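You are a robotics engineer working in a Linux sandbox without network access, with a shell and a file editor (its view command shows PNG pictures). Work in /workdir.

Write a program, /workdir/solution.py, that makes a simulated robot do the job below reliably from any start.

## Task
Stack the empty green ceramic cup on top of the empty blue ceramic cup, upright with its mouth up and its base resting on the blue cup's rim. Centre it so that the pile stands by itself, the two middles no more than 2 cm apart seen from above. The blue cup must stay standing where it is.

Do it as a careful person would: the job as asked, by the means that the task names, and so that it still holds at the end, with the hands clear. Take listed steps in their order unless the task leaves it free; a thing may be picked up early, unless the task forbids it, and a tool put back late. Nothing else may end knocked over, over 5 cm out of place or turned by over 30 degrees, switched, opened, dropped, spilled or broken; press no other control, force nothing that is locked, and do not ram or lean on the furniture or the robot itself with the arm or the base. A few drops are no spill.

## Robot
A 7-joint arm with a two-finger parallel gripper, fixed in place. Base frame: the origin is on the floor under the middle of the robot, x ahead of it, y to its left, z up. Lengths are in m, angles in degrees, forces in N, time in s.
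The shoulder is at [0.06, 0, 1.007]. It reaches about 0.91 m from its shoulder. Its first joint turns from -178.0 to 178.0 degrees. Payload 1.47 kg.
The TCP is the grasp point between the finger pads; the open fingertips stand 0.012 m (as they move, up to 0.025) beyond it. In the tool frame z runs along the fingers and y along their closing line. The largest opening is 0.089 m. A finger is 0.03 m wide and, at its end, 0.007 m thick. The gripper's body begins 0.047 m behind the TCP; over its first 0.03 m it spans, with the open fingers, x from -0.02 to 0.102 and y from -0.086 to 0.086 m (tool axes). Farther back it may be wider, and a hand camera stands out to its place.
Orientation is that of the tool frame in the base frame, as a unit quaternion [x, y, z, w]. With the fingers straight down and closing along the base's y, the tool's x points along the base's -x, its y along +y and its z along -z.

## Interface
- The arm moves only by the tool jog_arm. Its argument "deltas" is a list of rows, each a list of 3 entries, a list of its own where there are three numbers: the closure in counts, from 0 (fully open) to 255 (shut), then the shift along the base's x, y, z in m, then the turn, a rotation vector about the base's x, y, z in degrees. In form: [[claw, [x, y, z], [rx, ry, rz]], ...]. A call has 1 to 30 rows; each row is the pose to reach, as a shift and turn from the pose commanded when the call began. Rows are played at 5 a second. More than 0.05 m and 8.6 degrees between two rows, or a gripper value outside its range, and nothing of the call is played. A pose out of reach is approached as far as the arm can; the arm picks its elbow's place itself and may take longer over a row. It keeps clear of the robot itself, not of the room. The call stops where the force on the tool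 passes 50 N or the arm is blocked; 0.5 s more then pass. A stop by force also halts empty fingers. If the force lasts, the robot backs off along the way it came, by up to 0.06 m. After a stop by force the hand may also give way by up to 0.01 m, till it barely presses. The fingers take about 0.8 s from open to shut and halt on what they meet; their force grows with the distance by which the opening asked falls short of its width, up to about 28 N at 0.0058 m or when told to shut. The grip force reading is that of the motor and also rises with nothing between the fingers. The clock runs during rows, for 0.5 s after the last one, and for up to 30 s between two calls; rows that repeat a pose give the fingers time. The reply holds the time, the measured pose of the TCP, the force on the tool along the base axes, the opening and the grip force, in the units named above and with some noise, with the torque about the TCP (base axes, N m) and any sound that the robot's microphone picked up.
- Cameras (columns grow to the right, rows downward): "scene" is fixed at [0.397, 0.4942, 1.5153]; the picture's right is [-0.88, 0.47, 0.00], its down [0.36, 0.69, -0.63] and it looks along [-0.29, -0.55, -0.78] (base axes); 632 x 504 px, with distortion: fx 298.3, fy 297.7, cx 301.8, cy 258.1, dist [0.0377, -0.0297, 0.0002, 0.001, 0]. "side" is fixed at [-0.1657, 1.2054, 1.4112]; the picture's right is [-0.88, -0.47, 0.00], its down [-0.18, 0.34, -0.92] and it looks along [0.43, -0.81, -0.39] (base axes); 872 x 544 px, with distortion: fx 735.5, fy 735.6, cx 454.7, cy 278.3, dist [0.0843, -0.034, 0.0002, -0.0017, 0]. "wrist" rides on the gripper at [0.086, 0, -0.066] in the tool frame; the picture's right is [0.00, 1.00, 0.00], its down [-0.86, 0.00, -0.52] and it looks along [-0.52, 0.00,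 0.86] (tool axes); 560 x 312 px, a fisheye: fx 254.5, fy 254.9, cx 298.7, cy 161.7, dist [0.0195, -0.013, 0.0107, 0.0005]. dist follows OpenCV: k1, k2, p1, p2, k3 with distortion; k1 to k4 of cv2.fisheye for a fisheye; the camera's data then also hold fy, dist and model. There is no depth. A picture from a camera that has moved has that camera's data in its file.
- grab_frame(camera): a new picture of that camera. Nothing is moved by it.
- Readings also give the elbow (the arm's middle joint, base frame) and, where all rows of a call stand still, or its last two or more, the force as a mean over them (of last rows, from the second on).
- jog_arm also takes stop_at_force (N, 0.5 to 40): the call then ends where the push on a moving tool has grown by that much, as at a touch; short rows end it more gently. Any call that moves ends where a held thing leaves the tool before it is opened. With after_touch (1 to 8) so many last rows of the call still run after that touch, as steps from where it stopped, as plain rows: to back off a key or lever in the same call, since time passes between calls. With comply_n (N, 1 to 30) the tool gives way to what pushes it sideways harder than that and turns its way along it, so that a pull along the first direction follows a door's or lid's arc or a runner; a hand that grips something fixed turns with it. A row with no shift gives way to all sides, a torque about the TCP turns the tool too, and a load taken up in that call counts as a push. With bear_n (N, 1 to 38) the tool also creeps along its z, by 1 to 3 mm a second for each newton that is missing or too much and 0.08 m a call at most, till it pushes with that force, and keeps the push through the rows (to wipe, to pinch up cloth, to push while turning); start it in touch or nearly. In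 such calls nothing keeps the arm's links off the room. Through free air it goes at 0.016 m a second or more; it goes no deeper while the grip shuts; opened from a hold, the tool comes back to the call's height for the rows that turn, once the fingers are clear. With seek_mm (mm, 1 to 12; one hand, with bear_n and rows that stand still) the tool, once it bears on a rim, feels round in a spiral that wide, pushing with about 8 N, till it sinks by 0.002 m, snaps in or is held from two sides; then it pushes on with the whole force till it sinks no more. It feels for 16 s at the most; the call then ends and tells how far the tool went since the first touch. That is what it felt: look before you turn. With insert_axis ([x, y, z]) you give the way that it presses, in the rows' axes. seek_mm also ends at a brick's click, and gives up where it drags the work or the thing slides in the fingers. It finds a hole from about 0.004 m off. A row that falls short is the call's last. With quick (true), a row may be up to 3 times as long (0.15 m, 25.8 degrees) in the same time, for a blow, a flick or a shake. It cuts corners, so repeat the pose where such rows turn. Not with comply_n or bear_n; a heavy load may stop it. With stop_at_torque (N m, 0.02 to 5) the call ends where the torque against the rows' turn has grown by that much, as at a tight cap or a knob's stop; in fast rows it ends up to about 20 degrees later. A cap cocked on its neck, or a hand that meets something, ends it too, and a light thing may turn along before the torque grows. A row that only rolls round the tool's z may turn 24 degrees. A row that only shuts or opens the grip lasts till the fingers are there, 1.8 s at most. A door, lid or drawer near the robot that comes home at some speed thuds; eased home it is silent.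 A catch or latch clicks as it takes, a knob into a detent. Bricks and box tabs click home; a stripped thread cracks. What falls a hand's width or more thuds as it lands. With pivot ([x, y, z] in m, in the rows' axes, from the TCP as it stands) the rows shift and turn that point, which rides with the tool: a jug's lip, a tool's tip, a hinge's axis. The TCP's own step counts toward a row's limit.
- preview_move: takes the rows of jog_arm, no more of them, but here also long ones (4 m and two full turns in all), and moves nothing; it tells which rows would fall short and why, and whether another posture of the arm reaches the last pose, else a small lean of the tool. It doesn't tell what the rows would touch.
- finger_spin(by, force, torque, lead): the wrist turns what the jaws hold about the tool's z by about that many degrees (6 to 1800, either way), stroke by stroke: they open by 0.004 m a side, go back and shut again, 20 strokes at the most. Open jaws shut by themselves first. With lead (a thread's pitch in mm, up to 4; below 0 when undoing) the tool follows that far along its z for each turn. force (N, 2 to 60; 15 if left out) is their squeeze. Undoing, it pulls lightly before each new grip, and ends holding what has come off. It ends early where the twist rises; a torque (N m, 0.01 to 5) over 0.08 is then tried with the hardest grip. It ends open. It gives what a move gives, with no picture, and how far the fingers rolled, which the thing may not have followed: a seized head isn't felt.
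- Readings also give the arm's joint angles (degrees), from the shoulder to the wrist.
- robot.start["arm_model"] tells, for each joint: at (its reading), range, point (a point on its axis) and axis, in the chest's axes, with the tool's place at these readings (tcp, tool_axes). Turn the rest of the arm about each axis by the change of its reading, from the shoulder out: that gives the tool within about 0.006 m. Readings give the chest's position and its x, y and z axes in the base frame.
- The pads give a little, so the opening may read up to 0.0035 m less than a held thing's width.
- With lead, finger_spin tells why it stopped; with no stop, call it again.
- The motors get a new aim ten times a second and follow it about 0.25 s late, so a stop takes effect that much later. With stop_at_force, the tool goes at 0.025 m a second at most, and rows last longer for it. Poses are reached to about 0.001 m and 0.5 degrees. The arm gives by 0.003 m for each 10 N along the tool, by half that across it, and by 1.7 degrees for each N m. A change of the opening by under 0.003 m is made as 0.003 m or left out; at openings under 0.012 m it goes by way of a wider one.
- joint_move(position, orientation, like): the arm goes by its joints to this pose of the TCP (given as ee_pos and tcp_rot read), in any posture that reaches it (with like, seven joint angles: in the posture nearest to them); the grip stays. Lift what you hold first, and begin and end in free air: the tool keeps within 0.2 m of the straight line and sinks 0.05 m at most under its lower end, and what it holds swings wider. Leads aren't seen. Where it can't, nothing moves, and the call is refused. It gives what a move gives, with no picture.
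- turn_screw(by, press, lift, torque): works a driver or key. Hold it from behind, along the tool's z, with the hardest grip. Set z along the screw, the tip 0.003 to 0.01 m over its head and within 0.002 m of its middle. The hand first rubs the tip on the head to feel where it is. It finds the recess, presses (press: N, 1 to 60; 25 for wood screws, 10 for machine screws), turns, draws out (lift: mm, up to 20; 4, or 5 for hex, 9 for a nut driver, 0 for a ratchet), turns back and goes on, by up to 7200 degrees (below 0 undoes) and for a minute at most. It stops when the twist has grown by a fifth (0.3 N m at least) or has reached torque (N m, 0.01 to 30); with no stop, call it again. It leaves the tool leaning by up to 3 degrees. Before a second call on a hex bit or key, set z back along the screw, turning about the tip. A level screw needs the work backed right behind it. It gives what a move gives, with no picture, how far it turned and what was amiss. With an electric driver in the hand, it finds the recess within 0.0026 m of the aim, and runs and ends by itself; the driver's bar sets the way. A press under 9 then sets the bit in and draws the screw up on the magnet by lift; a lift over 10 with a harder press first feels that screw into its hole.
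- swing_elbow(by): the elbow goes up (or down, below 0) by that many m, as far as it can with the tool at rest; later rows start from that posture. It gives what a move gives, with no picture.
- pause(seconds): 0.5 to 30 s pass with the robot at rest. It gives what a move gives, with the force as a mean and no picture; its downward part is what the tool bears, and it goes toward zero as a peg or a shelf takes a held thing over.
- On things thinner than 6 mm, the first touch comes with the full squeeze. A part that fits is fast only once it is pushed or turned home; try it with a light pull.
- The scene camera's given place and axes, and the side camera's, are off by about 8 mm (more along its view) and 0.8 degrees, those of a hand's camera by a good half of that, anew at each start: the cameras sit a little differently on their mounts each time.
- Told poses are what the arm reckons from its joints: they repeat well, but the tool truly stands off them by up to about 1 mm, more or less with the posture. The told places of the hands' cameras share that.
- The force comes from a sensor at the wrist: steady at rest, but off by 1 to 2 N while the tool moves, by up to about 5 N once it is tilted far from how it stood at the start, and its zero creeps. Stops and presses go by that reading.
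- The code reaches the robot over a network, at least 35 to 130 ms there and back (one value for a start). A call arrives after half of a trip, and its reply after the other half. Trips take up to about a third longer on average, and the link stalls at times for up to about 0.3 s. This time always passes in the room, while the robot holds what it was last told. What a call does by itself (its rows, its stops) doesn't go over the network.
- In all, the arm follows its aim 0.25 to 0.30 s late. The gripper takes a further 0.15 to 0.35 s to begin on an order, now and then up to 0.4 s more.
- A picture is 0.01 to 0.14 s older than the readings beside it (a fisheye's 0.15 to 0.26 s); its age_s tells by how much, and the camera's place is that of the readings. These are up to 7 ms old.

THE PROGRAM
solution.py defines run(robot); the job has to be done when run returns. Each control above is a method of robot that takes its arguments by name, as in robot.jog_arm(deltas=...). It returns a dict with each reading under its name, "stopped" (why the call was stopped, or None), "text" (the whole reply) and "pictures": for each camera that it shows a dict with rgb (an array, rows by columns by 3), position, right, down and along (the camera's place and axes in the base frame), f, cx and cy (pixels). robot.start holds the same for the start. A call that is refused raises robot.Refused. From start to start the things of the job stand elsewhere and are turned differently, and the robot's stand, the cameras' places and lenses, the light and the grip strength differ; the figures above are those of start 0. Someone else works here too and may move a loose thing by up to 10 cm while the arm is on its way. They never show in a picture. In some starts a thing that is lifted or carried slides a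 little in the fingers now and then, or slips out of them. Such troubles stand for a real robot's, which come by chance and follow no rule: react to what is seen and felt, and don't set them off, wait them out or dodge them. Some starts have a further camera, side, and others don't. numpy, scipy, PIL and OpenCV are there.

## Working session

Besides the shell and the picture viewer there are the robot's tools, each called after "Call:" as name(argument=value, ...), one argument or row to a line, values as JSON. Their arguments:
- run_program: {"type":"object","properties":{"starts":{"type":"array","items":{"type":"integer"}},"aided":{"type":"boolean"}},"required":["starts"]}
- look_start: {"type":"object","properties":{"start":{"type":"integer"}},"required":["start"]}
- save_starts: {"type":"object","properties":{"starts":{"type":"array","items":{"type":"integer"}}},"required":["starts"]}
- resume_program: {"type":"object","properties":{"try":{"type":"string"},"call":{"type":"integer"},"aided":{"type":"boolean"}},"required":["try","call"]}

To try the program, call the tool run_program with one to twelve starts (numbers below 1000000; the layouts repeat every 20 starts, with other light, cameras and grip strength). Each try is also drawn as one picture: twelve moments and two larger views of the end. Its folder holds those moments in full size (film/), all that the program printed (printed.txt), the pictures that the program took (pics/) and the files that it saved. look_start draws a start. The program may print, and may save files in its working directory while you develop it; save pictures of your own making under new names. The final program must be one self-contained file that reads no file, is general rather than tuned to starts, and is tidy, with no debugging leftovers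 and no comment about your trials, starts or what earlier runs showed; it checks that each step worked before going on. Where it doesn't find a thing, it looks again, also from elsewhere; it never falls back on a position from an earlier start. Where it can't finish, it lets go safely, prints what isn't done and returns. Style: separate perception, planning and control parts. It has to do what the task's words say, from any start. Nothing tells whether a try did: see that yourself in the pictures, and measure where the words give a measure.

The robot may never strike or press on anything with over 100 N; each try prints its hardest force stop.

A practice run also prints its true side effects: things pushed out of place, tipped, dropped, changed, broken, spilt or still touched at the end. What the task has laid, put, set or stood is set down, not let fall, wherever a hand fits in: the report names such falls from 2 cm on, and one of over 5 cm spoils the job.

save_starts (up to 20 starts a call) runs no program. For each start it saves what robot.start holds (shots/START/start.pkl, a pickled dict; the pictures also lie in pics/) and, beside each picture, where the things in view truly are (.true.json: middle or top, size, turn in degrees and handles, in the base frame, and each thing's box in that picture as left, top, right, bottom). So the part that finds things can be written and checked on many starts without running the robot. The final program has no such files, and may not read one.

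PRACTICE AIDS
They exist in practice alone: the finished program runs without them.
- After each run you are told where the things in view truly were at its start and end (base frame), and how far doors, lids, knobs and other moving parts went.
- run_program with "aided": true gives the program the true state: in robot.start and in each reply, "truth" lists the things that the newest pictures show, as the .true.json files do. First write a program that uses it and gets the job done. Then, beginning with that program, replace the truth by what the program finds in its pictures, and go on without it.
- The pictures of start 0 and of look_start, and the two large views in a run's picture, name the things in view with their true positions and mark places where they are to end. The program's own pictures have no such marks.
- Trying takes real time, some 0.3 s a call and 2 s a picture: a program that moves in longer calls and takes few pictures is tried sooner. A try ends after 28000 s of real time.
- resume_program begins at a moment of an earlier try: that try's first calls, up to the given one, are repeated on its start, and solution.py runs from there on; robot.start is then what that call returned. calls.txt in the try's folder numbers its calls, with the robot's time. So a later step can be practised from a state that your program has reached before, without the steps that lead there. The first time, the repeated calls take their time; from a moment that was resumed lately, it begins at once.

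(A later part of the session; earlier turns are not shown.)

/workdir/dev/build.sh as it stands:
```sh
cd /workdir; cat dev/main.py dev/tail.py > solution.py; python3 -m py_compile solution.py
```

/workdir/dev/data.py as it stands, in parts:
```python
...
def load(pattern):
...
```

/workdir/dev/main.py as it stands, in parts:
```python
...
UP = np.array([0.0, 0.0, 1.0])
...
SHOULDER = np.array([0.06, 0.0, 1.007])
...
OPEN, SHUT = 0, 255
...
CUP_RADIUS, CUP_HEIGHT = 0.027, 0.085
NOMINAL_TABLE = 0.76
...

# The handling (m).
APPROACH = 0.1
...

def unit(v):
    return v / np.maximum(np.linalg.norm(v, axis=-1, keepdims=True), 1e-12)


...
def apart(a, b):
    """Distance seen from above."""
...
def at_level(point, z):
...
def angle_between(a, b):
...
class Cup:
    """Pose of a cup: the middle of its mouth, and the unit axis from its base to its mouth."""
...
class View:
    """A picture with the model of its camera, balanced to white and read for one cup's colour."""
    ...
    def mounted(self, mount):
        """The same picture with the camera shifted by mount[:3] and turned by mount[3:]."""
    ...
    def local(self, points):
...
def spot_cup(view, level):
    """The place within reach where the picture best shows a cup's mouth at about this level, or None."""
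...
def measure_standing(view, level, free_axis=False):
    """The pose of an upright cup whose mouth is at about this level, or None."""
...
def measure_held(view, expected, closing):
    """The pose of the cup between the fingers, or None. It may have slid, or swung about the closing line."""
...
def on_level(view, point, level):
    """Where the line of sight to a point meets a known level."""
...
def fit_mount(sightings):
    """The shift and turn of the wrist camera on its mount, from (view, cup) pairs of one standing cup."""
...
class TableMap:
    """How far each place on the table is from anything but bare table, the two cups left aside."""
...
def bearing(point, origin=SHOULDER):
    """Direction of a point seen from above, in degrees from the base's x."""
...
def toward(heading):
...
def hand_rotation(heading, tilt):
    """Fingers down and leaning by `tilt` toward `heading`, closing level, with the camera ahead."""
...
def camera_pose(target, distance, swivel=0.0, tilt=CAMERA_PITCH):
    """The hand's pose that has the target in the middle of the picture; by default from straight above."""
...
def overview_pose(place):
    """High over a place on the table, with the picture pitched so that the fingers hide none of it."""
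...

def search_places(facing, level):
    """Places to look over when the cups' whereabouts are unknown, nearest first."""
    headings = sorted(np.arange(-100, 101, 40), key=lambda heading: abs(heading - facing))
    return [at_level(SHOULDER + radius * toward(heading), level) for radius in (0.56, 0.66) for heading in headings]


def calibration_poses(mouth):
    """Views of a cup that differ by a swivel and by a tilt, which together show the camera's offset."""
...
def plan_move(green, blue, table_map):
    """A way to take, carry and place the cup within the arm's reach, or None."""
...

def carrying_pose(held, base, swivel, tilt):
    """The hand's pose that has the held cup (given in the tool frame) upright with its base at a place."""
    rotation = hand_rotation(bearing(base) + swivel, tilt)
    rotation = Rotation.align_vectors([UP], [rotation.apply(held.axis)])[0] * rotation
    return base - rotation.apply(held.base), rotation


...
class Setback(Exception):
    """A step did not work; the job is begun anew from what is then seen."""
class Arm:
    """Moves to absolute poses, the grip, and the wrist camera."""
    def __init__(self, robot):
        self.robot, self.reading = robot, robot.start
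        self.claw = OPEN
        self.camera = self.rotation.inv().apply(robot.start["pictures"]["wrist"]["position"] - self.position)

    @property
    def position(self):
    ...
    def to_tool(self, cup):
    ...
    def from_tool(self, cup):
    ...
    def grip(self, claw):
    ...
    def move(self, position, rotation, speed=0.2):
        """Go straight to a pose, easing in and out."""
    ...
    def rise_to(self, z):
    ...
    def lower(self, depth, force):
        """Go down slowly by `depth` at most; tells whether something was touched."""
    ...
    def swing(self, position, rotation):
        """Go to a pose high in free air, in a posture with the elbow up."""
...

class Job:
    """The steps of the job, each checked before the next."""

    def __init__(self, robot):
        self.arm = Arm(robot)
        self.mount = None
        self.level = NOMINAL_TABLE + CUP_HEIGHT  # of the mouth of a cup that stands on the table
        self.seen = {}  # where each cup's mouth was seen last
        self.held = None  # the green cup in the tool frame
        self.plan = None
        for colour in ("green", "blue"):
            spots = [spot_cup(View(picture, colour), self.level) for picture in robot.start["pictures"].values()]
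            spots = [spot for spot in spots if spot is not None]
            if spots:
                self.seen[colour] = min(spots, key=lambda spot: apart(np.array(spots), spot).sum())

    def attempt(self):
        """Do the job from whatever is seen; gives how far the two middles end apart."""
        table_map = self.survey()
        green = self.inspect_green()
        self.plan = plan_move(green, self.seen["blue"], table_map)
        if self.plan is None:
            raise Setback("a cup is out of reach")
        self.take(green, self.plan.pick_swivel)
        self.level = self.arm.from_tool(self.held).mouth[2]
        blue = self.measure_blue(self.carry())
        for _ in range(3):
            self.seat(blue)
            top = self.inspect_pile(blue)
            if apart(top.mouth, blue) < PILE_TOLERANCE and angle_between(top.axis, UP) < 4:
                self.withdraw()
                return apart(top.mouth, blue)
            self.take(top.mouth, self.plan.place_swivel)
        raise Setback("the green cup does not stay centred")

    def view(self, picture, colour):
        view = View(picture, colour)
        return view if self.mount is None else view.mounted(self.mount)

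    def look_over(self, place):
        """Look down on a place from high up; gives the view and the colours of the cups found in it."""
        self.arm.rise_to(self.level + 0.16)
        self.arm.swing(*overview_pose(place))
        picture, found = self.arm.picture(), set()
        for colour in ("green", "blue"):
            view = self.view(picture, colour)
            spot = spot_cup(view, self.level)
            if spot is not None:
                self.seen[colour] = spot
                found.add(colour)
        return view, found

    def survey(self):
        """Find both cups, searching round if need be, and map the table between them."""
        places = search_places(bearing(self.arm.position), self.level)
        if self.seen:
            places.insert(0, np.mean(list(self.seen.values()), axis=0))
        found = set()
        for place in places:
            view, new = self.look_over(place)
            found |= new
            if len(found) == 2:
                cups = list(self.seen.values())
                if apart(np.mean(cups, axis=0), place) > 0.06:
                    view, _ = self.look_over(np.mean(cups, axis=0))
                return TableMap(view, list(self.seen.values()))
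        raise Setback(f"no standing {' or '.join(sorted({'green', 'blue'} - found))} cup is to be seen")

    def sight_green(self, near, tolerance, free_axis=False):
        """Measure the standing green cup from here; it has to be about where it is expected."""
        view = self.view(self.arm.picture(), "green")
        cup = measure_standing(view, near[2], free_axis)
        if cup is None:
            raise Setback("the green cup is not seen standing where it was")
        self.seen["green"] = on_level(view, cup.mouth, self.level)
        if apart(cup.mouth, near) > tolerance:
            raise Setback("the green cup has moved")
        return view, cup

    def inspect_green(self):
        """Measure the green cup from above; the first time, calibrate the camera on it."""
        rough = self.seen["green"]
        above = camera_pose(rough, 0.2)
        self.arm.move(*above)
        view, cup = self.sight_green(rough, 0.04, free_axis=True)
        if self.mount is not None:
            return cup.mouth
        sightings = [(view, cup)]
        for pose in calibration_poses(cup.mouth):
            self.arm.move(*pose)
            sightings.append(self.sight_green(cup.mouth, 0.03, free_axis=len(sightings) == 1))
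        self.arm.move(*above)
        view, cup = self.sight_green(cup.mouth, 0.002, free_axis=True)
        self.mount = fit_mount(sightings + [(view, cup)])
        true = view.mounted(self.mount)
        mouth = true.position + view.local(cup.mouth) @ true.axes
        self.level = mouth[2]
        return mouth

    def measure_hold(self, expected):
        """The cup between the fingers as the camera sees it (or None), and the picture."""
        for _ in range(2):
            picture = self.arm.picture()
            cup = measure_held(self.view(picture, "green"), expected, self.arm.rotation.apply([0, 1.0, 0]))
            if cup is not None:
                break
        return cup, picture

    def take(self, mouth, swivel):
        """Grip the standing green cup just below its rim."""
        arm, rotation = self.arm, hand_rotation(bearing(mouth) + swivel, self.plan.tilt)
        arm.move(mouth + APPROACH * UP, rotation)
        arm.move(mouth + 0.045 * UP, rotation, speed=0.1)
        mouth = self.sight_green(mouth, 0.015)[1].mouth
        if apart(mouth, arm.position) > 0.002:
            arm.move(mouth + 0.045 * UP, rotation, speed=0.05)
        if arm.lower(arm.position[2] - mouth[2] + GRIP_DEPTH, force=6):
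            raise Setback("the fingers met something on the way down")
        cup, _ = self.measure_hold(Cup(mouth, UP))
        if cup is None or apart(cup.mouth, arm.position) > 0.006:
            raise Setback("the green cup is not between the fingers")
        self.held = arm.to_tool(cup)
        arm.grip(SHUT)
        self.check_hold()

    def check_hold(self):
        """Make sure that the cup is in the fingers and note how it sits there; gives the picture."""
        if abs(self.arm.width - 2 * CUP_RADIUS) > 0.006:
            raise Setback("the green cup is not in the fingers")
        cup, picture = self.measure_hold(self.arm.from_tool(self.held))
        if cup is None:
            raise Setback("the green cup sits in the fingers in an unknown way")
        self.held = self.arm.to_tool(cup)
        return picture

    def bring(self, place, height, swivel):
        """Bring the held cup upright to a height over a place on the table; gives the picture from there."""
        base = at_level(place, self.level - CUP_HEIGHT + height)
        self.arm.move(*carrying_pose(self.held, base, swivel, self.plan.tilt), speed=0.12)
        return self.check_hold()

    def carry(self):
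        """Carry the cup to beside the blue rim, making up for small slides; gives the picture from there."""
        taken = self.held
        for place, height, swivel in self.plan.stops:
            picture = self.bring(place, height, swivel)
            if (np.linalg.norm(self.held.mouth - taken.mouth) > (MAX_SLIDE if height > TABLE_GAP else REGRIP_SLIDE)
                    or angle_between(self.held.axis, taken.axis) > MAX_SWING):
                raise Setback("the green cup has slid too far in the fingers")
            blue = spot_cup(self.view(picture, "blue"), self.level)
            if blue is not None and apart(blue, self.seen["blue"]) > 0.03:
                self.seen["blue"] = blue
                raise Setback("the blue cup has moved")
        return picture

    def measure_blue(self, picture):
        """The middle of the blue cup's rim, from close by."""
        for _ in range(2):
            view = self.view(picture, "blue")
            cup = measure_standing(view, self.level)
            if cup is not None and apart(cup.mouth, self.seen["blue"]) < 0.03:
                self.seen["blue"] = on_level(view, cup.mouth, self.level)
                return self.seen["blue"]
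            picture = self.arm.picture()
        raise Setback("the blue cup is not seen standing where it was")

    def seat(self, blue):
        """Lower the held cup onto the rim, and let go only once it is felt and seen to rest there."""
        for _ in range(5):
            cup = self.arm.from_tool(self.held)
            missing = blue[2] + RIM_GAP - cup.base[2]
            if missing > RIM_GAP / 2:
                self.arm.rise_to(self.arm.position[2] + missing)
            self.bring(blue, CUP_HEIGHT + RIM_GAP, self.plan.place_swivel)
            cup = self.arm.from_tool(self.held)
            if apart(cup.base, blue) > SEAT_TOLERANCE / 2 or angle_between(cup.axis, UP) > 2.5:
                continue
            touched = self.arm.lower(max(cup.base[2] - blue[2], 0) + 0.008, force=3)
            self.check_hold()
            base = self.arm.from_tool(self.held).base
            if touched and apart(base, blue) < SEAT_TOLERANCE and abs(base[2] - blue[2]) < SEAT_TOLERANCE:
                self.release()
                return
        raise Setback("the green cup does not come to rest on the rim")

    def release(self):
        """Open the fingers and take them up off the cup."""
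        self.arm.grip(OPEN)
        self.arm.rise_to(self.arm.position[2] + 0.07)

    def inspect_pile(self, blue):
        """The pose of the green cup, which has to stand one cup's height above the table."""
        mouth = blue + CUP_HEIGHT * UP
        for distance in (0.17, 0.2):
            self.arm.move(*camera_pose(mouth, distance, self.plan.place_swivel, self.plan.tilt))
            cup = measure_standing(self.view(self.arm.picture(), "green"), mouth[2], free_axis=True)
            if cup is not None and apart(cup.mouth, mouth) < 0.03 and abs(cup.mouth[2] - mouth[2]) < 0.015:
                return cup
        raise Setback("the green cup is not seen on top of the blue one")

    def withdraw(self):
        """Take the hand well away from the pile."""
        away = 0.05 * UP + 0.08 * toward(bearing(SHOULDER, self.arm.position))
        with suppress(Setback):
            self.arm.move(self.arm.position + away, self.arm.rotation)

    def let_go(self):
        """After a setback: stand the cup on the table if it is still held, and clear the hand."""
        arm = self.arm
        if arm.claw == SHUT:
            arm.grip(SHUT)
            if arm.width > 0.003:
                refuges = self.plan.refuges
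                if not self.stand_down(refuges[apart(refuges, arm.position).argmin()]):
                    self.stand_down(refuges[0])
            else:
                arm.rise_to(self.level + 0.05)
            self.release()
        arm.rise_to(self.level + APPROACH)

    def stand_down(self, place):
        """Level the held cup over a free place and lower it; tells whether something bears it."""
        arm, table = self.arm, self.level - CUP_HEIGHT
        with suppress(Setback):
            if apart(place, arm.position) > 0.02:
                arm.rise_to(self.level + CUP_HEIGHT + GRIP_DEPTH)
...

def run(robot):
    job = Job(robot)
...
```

Call:
run_program(
  starts=[40,49,46,47,52,53,56,57,59,50],
  aided=true,
)

```text
start 40: the program ran to its end; ended at 53 s after 36 calls; force stops 0; side effects: none; picture: runs/010_start40/film.png
truly, at the start (base frame, m): pencil pot middle [0.296, 0.412, 0.802], turned -176.0 degrees; paint brush pot middle [0.583, 0.27, 0.802], turned -65.0 degrees
truly, at the end (base frame, m): pencil pot middle [0.583, 0.272, 0.887], turned 152.0 degrees; paint brush pot middle [0.583, 0.27, 0.802], turned -65.0 degrees; press-out ring middle [0.585, 0.458, 0.775], turned -45.0 degrees; backing card middle [0.785, 0.311, 0.761], turned -41.0 degrees
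truly, parts that move: board clip turns from 0 (shut) to 28 (open) degrees: -0 at the start, -0 to -0 on the way, -0 at the end; press screw turns from 0 (shut) to 1800 (open) degrees: 0 at the start, 0 to 0 on the way, 0 at the end; press yoke slides from 0 (shut) to 60 (open) mm: 0 at the start, 0 to 0 on the way, 0 at the end; press platen slides from 0 (shut) to 14 (open) mm: -0 at the start, -0 to -0 on the way, -0 at the end
Done: the green cup stands on the blue cup, 1.1 mm off its middle.

start 49: the program ran to its end; ended at 58 s after 36 calls; force stops 0; side effects: none; picture: runs/010_start49/film.png
truly, at the start (base frame, m): pencil pot middle [0.394, 0.343, 0.802], turned -68.0 degrees; paint brush pot middle [0.647, 0.093, 0.802], turned 115.0 degrees
truly, at the end (base frame, m): pencil pot middle [0.646, 0.094, 0.887], turned -105.0 degrees; paint brush pot middle [0.647, 0.093, 0.802], turned 115.0 degrees; backing card middle [0.785, 0.311, 0.761], turned -41.0 degrees; press screw middle [0.972, 0.16, 1.0], turned to 0.0 degrees (shut 0.0, open 1800.0)
truly, parts that move: press platen slides from 0 (shut) to 14 (open) mm: -0 at the start, -0 to -0 on the way, -0 at the end; press yoke slides from 0 (shut) to 60 (open) mm: 0 at the start, 0 to 0 on the way, 0 at the end; press screw turns from 0 (shut) to 1800 (open) degrees: 0 at the start, 0 to 0 on the way, 0 at the end
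Done: the green cup stands on the blue cup, 0.8 mm off its middle.

start 46: the program ran to its end; ended at 75 s after 49 calls; force stops 0; side effects: none; picture: runs/010_start46/film.png
truly, at the start (base frame, m): pencil pot middle [0.293, 0.487, 0.802], turned -99.0 degrees; paint brush pot middle [0.792, 0.262, 0.802], turned 80.0 degrees
truly, at the end (base frame, m): pencil pot middle [0.791, 0.263, 0.887], turned -103.0 degrees; paint brush pot middle [0.792, 0.262, 0.802], turned 80.0 degrees; press screw middle [1.043, 0.23, 1.0], turned to 0.0 degrees (shut 0.0, open 1800.0); backing card middle [0.855, 0.382, 0.761], turned -41.0 degrees; press-out ring middle [0.656, 0.529, 0.775], turned -45.0 degrees; press yoke middle [1.053, 0.241, 0.87], slid to 0.0 (shut 0.0, open 0.06); press platen middle [1.053, 0.241, 0.844], slid to -0.0 (shut 0.0, open 0.014)
truly, parts that move: board clip turns from 0 (shut) to 28 (open) degrees: -0 at the start, -0 to -0 on the way, -0 at the end; press platen slides from 0 (shut) to 14 (open) mm: -0 at the start, -0 to -0 on the way, -0 at the end; press yoke slides from 0 (shut) to 60 (open) mm: 0 at the start, 0 to 0 on the way, 0 at the end; press screw turns from 0 (shut) to 1800 (open) degrees: 0 at the start, 0 to 0 on the way, 0 at the end; glue gun trigger turns from 0 (shut) to 16 (open) degrees: -0 at the start, -0 to -0 on the way, -0 at the end; hot-melt stick slides from 0 (shut) to 64 (open) mm: 0 at the start, 0 to 0 on the way, 0 at the end; glue gun switch slides from 0 (shut) to 7 (open) mm: 0 at the start, 0 to 0 on the way, 0 at the end
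Setback: the green cup has moved.
Done: the green cup stands on the blue cup, 0.9 mm off its middle.

start 47: the program ran to its end; ended at 59 s after 40 calls; force stops 0; side effects: none; picture: runs/010_start47/film.png
truly, at the start (base frame, m): pencil pot middle [0.175, 0.484, 0.802], turned -10.0 degrees; paint brush pot middle [0.631, 0.315, 0.802], turned 167.0 degrees
truly, at the end (base frame, m): pencil pot middle [0.631, 0.315, 0.887], turned -53.0 degrees; paint brush pot middle [0.631, 0.315, 0.802], turned 167.0 degrees; press-out ring middle [0.585, 0.458, 0.775], turned -45.0 degrees; backing card middle [0.785, 0.311, 0.761], turned -41.0 degrees; glue jar lid middle [0.82, 0.488, 0.817], turned -35.0 degrees; glue jar middle [0.82, 0.488, 0.79], turned -35.0 degrees
truly, parts that move: board clip turns from 0 (shut) to 28 (open) degrees: -0 at the start, -0 to -0 on the way, -0 at the end; press screw turns from 0 (shut) to 1800 (open) degrees: 0 at the start, 0 to 0 on the way, 0 at the end; press yoke slides from 0 (shut) to 60 (open) mm: 0 at the start, 0 to 0 on the way, 0 at the end; press platen slides from 0 (shut) to 14 (open) mm: -0 at the start, -0 to -0 on the way, -0 at the end; glue gun trigger turns from 0 (shut) to 16 (open) degrees: -0 at the start, -0 to -0 on the way, -0 at the end; hot-melt stick slides from 0 (shut) to 64 (open) mm: 0 at the start, 0 to 0 on the way, 0 at the end; glue gun switch slides from 0 (shut) to 7 (open) mm: 0 at the start, 0 to 0 on the way, 0 at the end
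Done: the green cup stands on the blue cup, 0.7 mm off its middle.

start 52: the program ran to its end; ended at 67 s after 43 calls; force stops 0; side effects: none; picture: runs/010_start52/film.png
truly, at the start (base frame, m): pencil pot middle [0.353, 0.514, 0.802], turned -64.0 degrees; paint brush pot middle [0.413, 0.249, 0.802], turned 51.0 degrees
truly, at the end (base frame, m): pencil pot middle [0.413, 0.249, 0.887], turned -97.0 degrees; paint brush pot middle [0.413, 0.249, 0.802], turned 51.0 degrees
truly, parts that move: board clip turns from 0 (shut) to 28 (open) degrees: -0 at the start, -0 to -0 on the way, -0 at the end
Setback: the green cup is not seen standing where it was.
Done: the green cup stands on the blue cup, 0.6 mm off its middle.

start 53: the program ran to its end; ended at 79 s after 54 calls; force stops 0; side effects: none; picture: runs/010_start53/film.png
truly, at the start (base frame, m): pencil pot middle [0.322, 0.4, 0.802], turned -65.0 degrees; paint brush pot middle [0.499, 0.209, 0.802], turned -95.0 degrees; press-out ring middle [0.621, 0.494, 0.775], turned -45.0 degrees
truly, at the end (base frame, m): pencil pot middle [0.499, 0.209, 0.887], turned -97.0 degrees; paint brush pot middle [0.499, 0.209, 0.802], turned -95.0 degrees
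truly, parts that move: board clip turns from 0 (shut) to 28 (open) degrees: -0 at the start, -0 to -0 on the way, -0 at the end
Setback: a move ended early (stopped in row 7: the held thing left the tool; the commanded pose is now the measured one).
Done: the green cup stands on the blue cup, 0.3 mm off its middle.

start 56: the program ran to its end; ended at 59 s after 38 calls; force stops 0; side effects: none; picture: runs/010_start56/film.png
truly, at the start (base frame, m): pencil pot middle [0.3, 0.522, 0.802], turned 123.0 degrees; paint brush pot middle [0.627, 0.161, 0.802], turned -41.0 degrees; press-out ring middle [0.585, 0.458, 0.775], turned -45.0 degrees
truly, at the end (base frame, m): pencil pot middle [0.628, 0.162, 0.887], turned 74.0 degrees; paint brush pot middle [0.627, 0.161, 0.802], turned -41.0 degrees; press-out ring middle [0.585, 0.458, 0.775], turned -45.0 degrees; backing card middle [0.785, 0.311, 0.761], turned -41.0 degrees
truly, parts that move: board clip turns from 0 (shut) to 28 (open) degrees: -0 at the start, -0 to -0 on the way, -0 at the end; press platen slides from 0 (shut) to 14 (open) mm: -0 at the start, -0 to -0 on the way, -0 at the end; press yoke slides from 0 (shut) to 60 (open) mm: 0 at the start, 0 to 0 on the way, 0 at the end; press screw turns from 0 (shut) to 1800 (open) degrees: 0 at the start, 0 to 0 on the way, 0 at the end
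Done: the green cup stands on the blue cup, 0.7 mm off its middle.

start 57: the program ran to its end; ended at 82 s after 52 calls; force stops 0; side effects: none; picture: runs/010_start57/film.png
truly, at the start (base frame, m): pencil pot middle [0.526, 0.352, 0.802], turned 164.0 degrees; paint brush pot middle [0.433, 0.297, 0.802], turned 67.0 degrees
truly, at the end (base frame, m): pencil pot middle [0.433, 0.298, 0.887], turned -106.0 degrees; paint brush pot middle [0.433, 0.297, 0.802], turned 67.0 degrees; press-out ring middle [0.621, 0.494, 0.775], turned -45.0 degrees
Setback: a move ended early (stopped in row 7: the held thing left the tool; the commanded pose is now the measured one).
Done: the green cup stands on the blue cup, 1.0 mm off its middle.

start 59: the program ran to its end; ended at 64 s after 41 calls; force stops 0; side effects: none; picture: runs/010_start59/film.png
truly, at the start (base frame, m): pencil pot middle [0.558, 0.265, 0.802], turned 81.0 degrees; paint brush pot middle [0.607, 0.353, 0.802], turned 59.0 degrees
truly, at the end (base frame, m): pencil pot middle [0.607, 0.353, 0.887], turned 89.0 degrees; paint brush pot middle [0.607, 0.353, 0.802], turned 59.0 degrees; press-out ring middle [0.656, 0.458, 0.775], turned -45.0 degrees; backing card middle [0.855, 0.311, 0.761], turned -41.0 degrees
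Setback: the green cup is not seen standing where it was.
Done: the green cup stands on the blue cup, 0.4 mm off its middle.

start 50: the program ran to its end; ended at 62 s after 42 calls; force stops 0; side effects: none; picture: runs/010_start50/film.png
truly, at the start (base frame, m): pencil pot middle [0.32, 0.507, 0.802], turned -44.0 degrees; paint brush pot middle [0.765, 0.104, 0.802], turned -165.0 degrees
truly, at the end (base frame, m): pencil pot middle [0.765, 0.104, 0.887], turned -69.0 degrees; paint brush pot middle [0.765, 0.104, 0.802], turned -165.0 degrees; press screw middle [1.043, 0.16, 1.0], turned to 0.0 degrees (shut 0.0, open 1800.0); backing card middle [0.855, 0.311, 0.761], turned -41.0 degrees
truly, parts that move: board clip turns from 0 (shut) to 28 (open) degrees: -0 at the start, -0 to -0 on the way, -0 at the end; press platen slides from 0 (shut) to 14 (open) mm: -0 at the start, -0 to -0 on the way, -0 at the end; press yoke slides from 0 (shut) to 60 (open) mm: 0 at the start, 0 to 0 on the way, 0 at the end; press screw turns from 0 (shut) to 1800 (open) degrees: 0 at the start, 0 to 0 on the way, 0 at the end
Done: the green cup stands on the blue cup, 0.5 mm off its middle.
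```

```bash
cd /workdir && python3 dev/report.py 'runs/010*'; python3 dev/osc.py 'runs/010*' | cut -c1-130 | sed -n 2,5p; python3 dev/show.py runs/010_start53 16 32; python3 dev/show.py runs/010_start57 16 32; cat runs/010_start53/calls.txt | sed -n 18,28p | cut -c1-220
```

```text
010_start40    tilt30 sw -45/ -45 low=1 stops=5 lvl=0.8465 | stand 0.70 1.2 | held 0.69 1.9 | blue 0.94 1.0 | pile 0.93 1.7 pauses=0
010_start46    tilt30 sw -35/   0 low=1 stops=7 lvl=0.8481 | stand 0.87 0.2 | held 0.71 1.9 | blue 0.99 0.5 | pile 0.96 0.2 pauses=0
010_start47    tilt30 sw -45/ -40 low=1 stops=7 lvl=0.8470 | stand 0.74 0.7 | held 0.73 1.6 | blue 0.97 0.6 | pile 0.93 0.9 pauses=0
010_start49    tilt30 sw -45/ -45 low=1 stops=5 lvl=0.8490 | stand 0.80 0.2 | held 0.68 1.1 | blue 0.98 1.1 | pile 0.96 0.7 pauses=0
010_start50    tilt30 sw -45/ -15 low=1 stops=8 lvl=0.8472 | stand 0.76 0.8 | held 0.69 1.4 | blue 1.00 1.1 | pile 0.94 0.9 pauses=0
010_start52    tilt30 sw -45/ -45 low=1 stops=4 lvl=0.8463 | stand 0.72 1.0 | held 0.79 1.6 | blue 0.98 1.2 | pile 0.89 1.2 pauses=0
010_start53    tilt30 sw -45/ -45 low=1 stops=2 lvl=0.8482 | stand 0.74 0.6 | held 0.73 1.2 | blue 1.00 0.3 | pile 0.94 0.2 pauses=0
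010_start56    tilt30 sw -45/ -45 low=1 stops=6 lvl=0.8480 | stand 0.80 0.6 | held 0.73 0.7 | blue 0.96 0.5 | pile 0.93 0.7 pauses=0
010_start57    tilt30 sw  15/ 115 low=1 stops=3 lvl=0.8472 | stand 0.83 1.0 | held 0.79 1.2 | blue 0.84 1.6 | pile 0.93 1.4 pauses=0
010_start59    tilt30 sw  45/  45 low=1 stops=3 lvl=0.8469 | stand 0.84 0.3 | held 0.76 0.9 | blue 0.81 0.4 | pile 0.91 0.3 pauses=0
0.91 runs/010_start53 50 seat/release [-15.2  -2.4  46.7 136.3 -42.4  32.7  84.9]
0.70 runs/010_start52 43 withdraw [ 34.5 -46.1  16.3 147.6 -15.4  61.4  63. ]
0.59 runs/010_start53 52 inspect_pile [ -5.6 -19.5  40.5 134.  -16.5  44.3  64.8]
0.57 runs/010_start53 54 withdraw [  4.9 -38.7  30.1 140.7  -5.9  54.9  54.3]
16 take  t=29 [0.322 0.399 0.822] w=0.0529 
17 take/check_hold/measure_hold PIC G ([0.322, 0.399, 0.803], 0)
18 carry/bring  t=31 [0.321 0.399 0.842] w=0.0529 
19 carry/bring/check_hold/measure_hold PIC G ([0.321, 0.399, 0.823], 0)
20 carry/bring  t=34 [0.381 0.335 0.843] w=0.0529 
21 carry/bring/check_hold/measure_hold PIC G ([0.382, 0.335, 0.823], 0)
22 carry/bring  t=36 [0.441 0.273 0.842] w=0.0529 
23 carry/bring/check_hold/measure_hold PIC G ([0.441, 0.273, 0.822], 1)
24 carry/bring  t=38 [0.441 0.272 0.926] w=0.0424 stopped in row 7: the held thi
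25 let_go  t=39 [0.441 0.272 0.926] w=0.0000 
26 release  t=41 [0.441 0.272 0.926] w=0.0888 
27 release  t=43 [0.441 0.272 0.996] w=0.0888 
28 survey/look_over  t=44 [0.441 0.272 1.009] w=0.0888 
29 survey/look_over JM t=46 [0.364 0.265 1.177] w=0.0888 
30 survey/look_over PIC G ([0.442, 0.272, 0.802], 0)
31 survey/look_over JM t=48 [0.418 0.208 1.179] w=0.0888 
32 survey/look_over PIC G ([0.442, 0.272, 0.802], 0)
16 take  t=32 [0.526 0.352 0.823] w=0.0528 
17 take/check_hold/measure_hold PIC G ([0.526, 0.353, 0.803], 0)
18 carry/bring  t=34 [0.527 0.352 0.842] w=0.0528 
19 carry/bring/check_hold/measure_hold PIC G ([0.527, 0.352, 0.822], 0)
20 carry/bring  t=36 [0.517 0.347 0.843] w=0.0528 
21 carry/bring/check_hold/measure_hold PIC G ([0.517, 0.347, 0.823], 1)
22 carry/bring  t=38 [0.517 0.348 0.925] w=0.0264 stopped in row 7: the held thi
23 let_go  t=39 [0.517 0.348 0.925] w=0.0000 
24 release  t=41 [0.517 0.348 0.925] w=0.0888 
25 release  t=43 [0.516 0.347 0.996] w=0.0888 
26 survey/look_over  t=44 [0.516 0.347 1.008] w=0.0888 
27 survey/look_over JM t=47 [0.434 0.294 1.176] w=0.0888 
28 survey/look_over PIC G ([0.514, 0.347, 0.802], 0)
29 inspect_green  t=50 [0.483 0.321 0.947] w=0.0888 
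30 inspect_green/sight_green PIC G ([0.514, 0.347, 0.802], 0)
31 take  t=52 [0.514 0.348 0.947] w=0.0888 
32 take  t=54 [0.515 0.348 0.891] w=0.0888 
18 31.0 s jog_arm
19 31.0 s grab_frame
20 33.5 s jog_arm
21 33.5 s grab_frame
22 36.0 s jog_arm
23 36.0 s grab_frame
24 38.0 s jog_arm
25 39.0 s jog_arm
26 41.0 s jog_arm
27 42.9 s jog_arm
28 44.1 s jog_arm
numpy/_core/fromnumeric.py:3860: RuntimeWarning: Mean of empty slice.
  return _methods._mean(a, axis=axis, dtype=dtype,
numpy/_core/_methods.py:144: RuntimeWarning: invalid value encountered in scalar divide
  ret = ret.dtype.type(ret / rcount)
```

View /workdir/runs/010_start57/film.png

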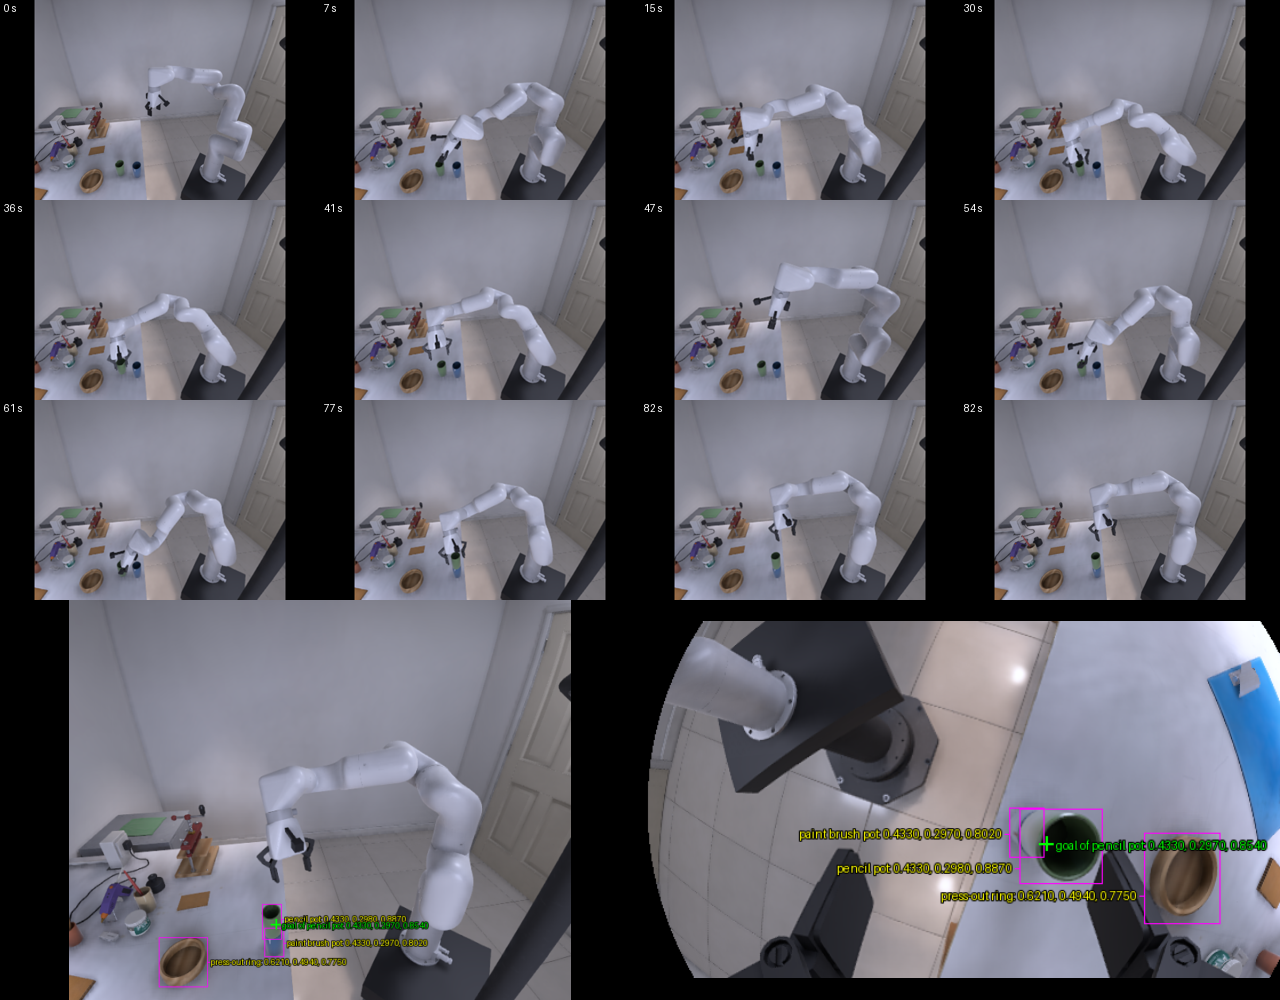

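```bash
cd /workdir && cp dev/main.py dev/main_v3.py && python3 - <<'EOF'
s = open('dev/main.py').read()

def sub(old, new):
    global s
    assert s.count(old) == 1, (s.count(old), old)
    s = s.replace(old, new)

sub('''def search_places(facing, level):
    """Places to look over when the cups' whereabouts are unknown, nearest first."""
    headings = sorted(np.arange(-100, 101, 40), key=lambda heading: abs(heading - facing))
    return [at_level(SHOULDER + radius * toward(heading), level) for radius in (0.56, 0.66) for heading in headings]
''', '''def search_places(guess):
    """Places to look over for the cups: a guess, then near and far on either side of it."""
    return [guess] + [at_level(SHOULDER + radius * toward(bearing(guess) + turn), guess[2])
                      for radius in (0.5, 0.66) for turn in (-35, 0, 35)]
''')

a = s.index('class Job:'); b = s.index('def run(robot):')
s = s[:a] + '''class Job:
    """The steps of the job, each checked before the next."""

    def __init__(self, robot):
        self.arm = Arm(robot)
        self.mount = None  # the wrist camera's shift and turn from its told place
        self.level = NOMINAL_TABLE + CUP_HEIGHT  # of the mouth of a cup that stands on the table
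        self.seen = {}  # where each cup's mouth was seen last
        self.plan = None
        self.held = None  # the green cup in the tool frame
        self.rim = None  # the middle of the blue cup's rim, measured from close by
        for colour in ("green", "blue"):
            spots = [spot_cup(View(picture, colour), self.level) for picture in robot.start["pictures"].values()]
            spots = [spot for spot in spots if spot is not None]
            if spots:
                self.seen[colour] = min(spots, key=lambda spot: apart(np.array(spots), spot).sum())

    def attempt(self):
        """Do what is left of the job; gives how far the two middles end apart."""
        top = None if self.rim is None else self.inspect_pile()
        if not self.is_centred(top):
            if top is None:
                self.fetch()
            else:
                self.take(top.mouth, self.plan.place_swivel)
            self.seat()
            top = self.inspect_pile()
            if not self.is_centred(top):
                raise Setback("the green cup is not seen centred on the blue one")
        self.withdraw()
        return apart(top.mouth, self.rim)

    def is_centred(self, top):
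        return top is not None and apart(top.mouth, self.rim) < PILE_TOLERANCE and angle_between(top.axis, UP) < 4

    def fetch(self):
        """Find the green cup on the table and bring it to beside the blue cup's rim."""
        self.rim = None
        table_map = self.survey()
        green = self.inspect_green()
        self.plan = plan_move(green, self.seen["blue"], table_map)
        if self.plan is None:
            raise Setback("a cup is out of reach")
        self.take(green, self.plan.pick_swivel)
        self.level = self.arm.from_tool(self.held).mouth[2]
        self.rim = self.measure_blue(self.carry())

    def view(self, picture, colour):
        view = View(picture, colour)
        return view if self.mount is None else view.mounted(self.mount)

    def look_over(self, place):
        """Look down on a place from high up; gives the view and the colours of the cups found in it."""
        self.arm.rise_to(self.level + CUP_HEIGHT + 0.075)
        self.arm.swing(*overview_pose(place))
        picture, found = self.arm.picture(), set()
        for colour in ("green", "blue"):
            view = self.view(picture, colour)
            spot = spot_cup(view, self.level)
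            if spot is not None:
                self.seen[colour] = spot
                found.add(colour)
        return view, found

    def survey(self):
        """Find both cups, searching round if need be, and map the table between them."""
        guess = np.mean(list(self.seen.values()), axis=0) if self.seen else self.arm.home
        found = set()
        for place in search_places(at_level(guess, self.level)):
            view, new = self.look_over(place)
            found |= new
            if len(found) == 2:
                between = np.mean(list(self.seen.values()), axis=0)
                if apart(between, place) > 0.06:
                    view, _ = self.look_over(between)
                return TableMap(view, list(self.seen.values()))
        raise Setback(f"no standing {' or '.join(sorted({'green', 'blue'} - found))} cup is to be seen")

    def sight_green(self, near, tolerance, free_axis=False):
        """Measure the standing green cup from here; it has to be about where it is expected."""
        for _ in range(2):
            view = self.view(self.arm.picture(), "green")
            cup = measure_standing(view, near[2], free_axis)
            if cup is not None:
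                self.seen["green"] = cup.mouth
                if apart(cup.mouth, near) > tolerance:
                    raise Setback("the green cup has moved")
                return view, cup
        raise Setback("the green cup is not seen standing where it was")

    def inspect_green(self):
        """Measure the green cup from above; the first time, calibrate the camera on it."""
        rough = self.seen["green"]
        above = camera_pose(rough, 0.2)
        self.arm.move(*above)
        view, cup = self.sight_green(rough, 0.04, free_axis=True)
        if self.mount is not None:
            return cup.mouth
        sightings = [(view, cup)]
        for pose in calibration_poses(cup.mouth):
            self.arm.move(*pose)
            sightings.append(self.sight_green(cup.mouth, 0.03, free_axis=len(sightings) == 1))
        self.arm.move(*above)
        view, cup = self.sight_green(cup.mouth, 0.002, free_axis=True)
        self.mount = fit_mount(sightings + [(view, cup)])
        true = view.mounted(self.mount)
        mouth = true.position + view.local(cup.mouth) @ true.axes
        self.level = mouth[2]
        return mouth

    def measure_hold(self, expected):
        """The cup between the fingers as the camera sees it (or None), and the picture."""
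        for _ in range(2):
            picture = self.arm.picture()
            cup = measure_held(self.view(picture, "green"), expected, self.arm.rotation.apply([0, 1.0, 0]))
            if cup is not None:
                break
        return cup, picture

    def take(self, mouth, swivel):
        """Grip the standing green cup just below its rim."""
        arm, rotation = self.arm, hand_rotation(bearing(mouth) + swivel, self.plan.tilt)
        arm.move(mouth + APPROACH * UP, rotation)
        arm.move(mouth + HOVER * UP, rotation, speed=0.1)
        mouth = self.sight_green(mouth, 0.015)[1].mouth
        if apart(mouth, arm.position) > 0.002:
            arm.move(mouth + HOVER * UP, rotation, speed=0.05)
        if arm.lower(arm.position[2] - mouth[2] + GRIP_DEPTH, force=6):
            raise Setback("the fingers met something on the way down")
        cup, _ = self.measure_hold(Cup(mouth, UP))
        if cup is None or apart(cup.mouth, arm.position) > 0.006:
            raise Setback("the green cup is not between the fingers")
        self.held = arm.to_tool(cup)
        arm.grip(SHUT)
        self.check_hold()

    def check_hold(self):
        """Make sure that the cup is in the fingers and note how it sits there; gives the picture."""
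        if abs(self.arm.width - 2 * CUP_RADIUS) > 0.006:
            raise Setback("the green cup is not in the fingers")
        cup, picture = self.measure_hold(self.arm.from_tool(self.held))
        if cup is None:
            raise Setback("the green cup sits in the fingers in an unknown way")
        self.held = self.arm.to_tool(cup)
        return picture

    def bring(self, place, height, swivel):
        """Bring the held cup upright to a height over a place on the table; gives the picture from there."""
        base = at_level(place, self.level - CUP_HEIGHT + height)
        self.arm.move(*carrying_pose(self.held, base, swivel, self.plan.tilt), speed=0.12)
        picture = self.check_hold()
        blue = spot_cup(self.view(picture, "blue"), self.level)
        if blue is not None and apart(blue, self.seen["blue"]) > 0.03:
            self.seen["blue"] = blue
            raise Setback("the blue cup has moved")
        return picture

    def carry(self):
        """Carry the cup along the stops, making up for small slides; gives the picture from the last one."""
        taken = self.held
        for place, height, swivel in self.plan.stops:
            picture = self.bring(place, height, swivel)
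            slide = np.linalg.norm(self.held.mouth - taken.mouth)
            if (slide > (MAX_SLIDE if height > TABLE_GAP else REGRIP_SLIDE)
                    or angle_between(self.held.axis, taken.axis) > MAX_SWING):
                raise Setback("the green cup has slid too far in the fingers")
        return picture

    def measure_blue(self, picture):
        """The middle of the blue cup's rim, from close by."""
        for _ in range(2):
            view = self.view(picture, "blue")
            cup = measure_standing(view, self.level)
            if cup is not None and apart(cup.mouth, self.seen["blue"]) < 0.03:
                self.seen["blue"] = on_level(view, cup.mouth, self.level)
                return self.seen["blue"]
            picture = self.arm.picture()
        raise Setback("the blue cup is not seen standing where it was")

    def seat(self):
        """Lower the held cup onto the rim, and let go only once it is felt and seen to rest there."""
        arm, rim = self.arm, self.rim
        for _ in range(5):
            missing = rim[2] + RIM_GAP - arm.from_tool(self.held).base[2]
            if missing > RIM_GAP / 2:
                arm.rise_to(arm.position[2] + missing)
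            self.bring(rim, CUP_HEIGHT + RIM_GAP, self.plan.place_swivel)
            cup = arm.from_tool(self.held)
            if apart(cup.base, rim) > SEAT_TOLERANCE / 2 or angle_between(cup.axis, UP) > MAX_LEAN:
                continue
            touched = arm.lower(max(cup.base[2] - rim[2], 0) + 0.008, force=3)
            self.check_hold()
            base = arm.from_tool(self.held).base
            if touched and apart(base, rim) < SEAT_TOLERANCE and abs(base[2] - rim[2]) < SEAT_TOLERANCE:
                self.release()
                return
        raise Setback("the green cup does not come to rest on the rim")

    def release(self):
        """Open the fingers and take them up off the cup."""
        self.arm.grip(OPEN)
        if self.arm.width < 2 * CUP_RADIUS + 0.02:
            raise Setback("the fingers do not open")
        self.arm.rise_to(self.arm.position[2] + GRIP_DEPTH + HOVER)

    def inspect_pile(self):
        """The pose of the green cup if it stands one cup's height up, over the blue one; else None."""
        mouth = self.rim + CUP_HEIGHT * UP
        self.arm.rise_to(mouth[2] + HOVER)
        for distance in (0.17, 0.2):
            self.arm.move(*camera_pose(mouth, distance, self.plan.place_swivel, self.plan.tilt))
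            cup = measure_standing(self.view(self.arm.picture(), "green"), mouth[2], free_axis=True)
            if cup is not None and apart(cup.mouth, mouth) < 0.03 and abs(cup.mouth[2] - mouth[2]) < 0.015:
                return cup
        return None

    def withdraw(self):
        """Take the hand farther from the pile, up and toward the robot."""
        away = 0.05 * UP - 0.08 * toward(bearing(self.arm.position))
        with suppress(Setback):
            self.arm.move(self.arm.position + away, self.arm.rotation)

    def let_go(self):
        """After a setback: stand the cup on the table if it is still held, and clear the hand."""
        arm = self.arm
        if arm.claw == SHUT:
            arm.grip(SHUT)  # lets fingers that have lost the cup close fully
            if arm.width < 0.003:
                arm.rise_to(self.level + HOVER)
            else:
                for place in choose_refuges(self.plan, arm.position, self.seen["blue"]):
                    if self.stand_down(place):
                        break
            self.release()
        arm.rise_to(self.level + APPROACH)

    def stand_down(self, place):
        """Level the held cup over a free place and lower it; tells whether something bears it."""
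        arm, table = self.arm, self.level - CUP_HEIGHT
        with suppress(Setback):
            if apart(place, arm.position) > 0.02:
                arm.rise_to(self.level + CUP_HEIGHT + GRIP_DEPTH)
                arm.move(at_level(place, arm.position[2]), arm.rotation, speed=0.12)
            cup = arm.from_tool(self.held)
            if angle_between(cup.axis, UP) > MAX_LEAN:
                rotation = Rotation.align_vectors([UP], [cup.axis])[0] * arm.rotation
                base = at_level(place, max(cup.base[2], table + 0.01))
                arm.move(base - rotation.apply(self.held.base), rotation, speed=0.1)
        for _ in range(3):
            touched = arm.lower(max(arm.from_tool(self.held).base[2] - table, 0) + 0.012, force=3)
            if arm.from_tool(self.held).base[2] - table < SEAT_TOLERANCE:
                break
        return touched


''' + s[b:]
sub('''def carrying_pose(''', '''def choose_refuges(plan, hand, blue):
    """Where to stand the cup down, clear of the blue one: the nearest place on the way, then the first."""
    room = apart(plan.refuges, blue)
    places = plan.refuges[room >= min(STAND_OFF - 0.01, room.max())]
    return places[apart(places, hand).argmin()], places[0]


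def carrying_pose(''')
sub('''        self.claw = OPEN
        self.camera =''', '''        self.claw = OPEN
        self.home = self.position
        self.camera =''')
a = s.index('# The handling (m).'); b = s.index('def unit(')
s = s[:a] + '''# The handling (m, degrees).
APPROACH, HOVER, GRIP_DEPTH = 0.1, 0.045, 0.025  # the TCP over, over and under the green cup's mouth
TABLE_GAP, RIM_GAP = 0.02, 0.018  # under the carried cup
STAND_OFF = 0.085  # from the blue cup's middle to where the green one is raised
REGRIP_SLIDE, MAX_SLIDE, MAX_SWING = 0.01, 0.02, 8.0  # in the fingers: near the table, once raised, anywhere
MAX_LEAN = 2.5
SEAT_TOLERANCE, PILE_TOLERANCE = 0.004, 0.01
ATTEMPTS = 8


''' + s[b:]
open('dev/main.py', 'w').write(s)
EOF
cat > dev/inject.py <<'EOF'


# ---- development only: faults made by the test itself, chosen by the start's first joint angle
_logged = run


def run(robot):
    import sys
    fault = FAULT_OF(robot)
    print("fault:", fault)
    state = {"done": False}

    def inside():
        f, names = sys._getframe(2), []
        while f:
            names.append(f.f_code.co_name)
            f = f.f_back
        return names

    def rows(claw, shift=(0, 0, 0), n=2):
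        return [[claw, list(shift), [0, 0, 0]]] * n

    class Faulty:
        Refused = robot.Refused
        start = robot.start

        def __getattr__(self, name):
            def call(**kw):
                names = inside()
                if name == "jog_arm" and not state["done"]:
                    if fault == "offcentre" and "seat" in names and "release" in names:
                        state["done"] = True
                        robot.jog_arm(deltas=rows(255, (0, 0, 0.006)))
                        robot.jog_arm(deltas=rows(255, (0.009, 0.009, 0)))
                        robot.jog_arm(deltas=rows(255, (0, 0, -0.01), 1), stop_at_force=3)
                    if fault == "drop_on_rim" and "seat" in names and "lower" in names:
                        state["done"] = True
                        robot.jog_arm(deltas=rows(0))
                        robot.jog_arm(deltas=rows(0, (0, 0, 0.04)))
                        rep = robot.jog_arm(deltas=rows(255))
                        return rep
                    if fault == "slide_on_rim" and "seat" in names and "lower" in names:
                        state["done"] = True
                        robot.jog_arm(deltas=rows(70))
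                        return robot.jog_arm(deltas=rows(255))
                    if fault == "drop_high" and "seat" in names:
                        state["done"] = True
                        robot.jog_arm(deltas=rows(0))
                    if fault == "blind_seat" and "seat" in names and "lower" in names:
                        state["done"], state["blind"] = True, 2
                rep = getattr(robot, name)(**kw)
                if name == "grab_frame" and (state.get("blind") or fault == "blind" or (fault == "nohint" and not state["done"])):
                    state["blind"], state["done"] = max(state.get("blind", 0) - 1, 0), True
                    rep["pictures"]["wrist"]["rgb"] = rep["pictures"]["wrist"]["rgb"] * 0 + 128
                return rep
            return call

    if fault in ("nohint", "blind"):
        Faulty.start = dict(robot.start, pictures={k: dict(p, rgb=p["rgb"] * 0 + 128) for k, p in robot.start["pictures"].items()})
    if fault == "blind":
        globals()["ATTEMPTS"] = 1
    _logged(Faulty())
EOF
python3 - <<'EOF'
import pickle
faults = {0:'offcentre', 1:'drop_on_rim', 2:'slide_on_rim', 3:'drop_high', 4:'blind_seat', 10:'nohint', 8:'blind', 6:'offcentre', 17:'drop_high'}
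tab = {tuple(pickle.load(open(f'/workdir/shots/{k}/start.pkl','rb'))['joint angles']): v for k, v in faults.items()}
src = open('/workdir/dev/main.py').read() + open('/workdir/dev/tail.py').read() + open('/workdir/dev/inject.py').read()
src += f'''

def FAULT_OF(robot):
    tab = {tab!r}
    return tab[min(tab, key=lambda q: np.abs(np.array(q) - robot.start["joint angles"]).sum())]
'''
open('/workdir/solution.py','w').write(src); print(tab)
EOF
python3 -m py_compile solution.py
```

```text
{(82.2, -13.2, 1.2, 105.2, 0.3, 88.1, -96.6): 'offcentre', (46.2, 2.3, 0.5, 102.5, 0.0, 75.3, -133.4): 'drop_on_rim', (65.5, -15.9, -31.0, 118.9, -8.4, 74.9, -142.3): 'slide_on_rim', (69.1, -33.2, -30.9, 119.6, -16.3, 89.7, -137.4): 'drop_high', (74.3, -47.1, -44.4, 126.7, -30.9, 90.8, -139.9): 'blind_seat', (51.4, 1.5, 1.7, 103.6, -0.1, 74.9, -127.0): 'nohint', (33.0, -2.3, -0.2, 104.2, 0.0, 78.1, -147.2): 'blind', (101.3, -55.4, -54.4, 99.4, -46.3, 112.3, -138.6): 'offcentre', (51.3, -28.0, 0.2, 130.7, 0.0, 77.4, -128.7): 'drop_high'}
```

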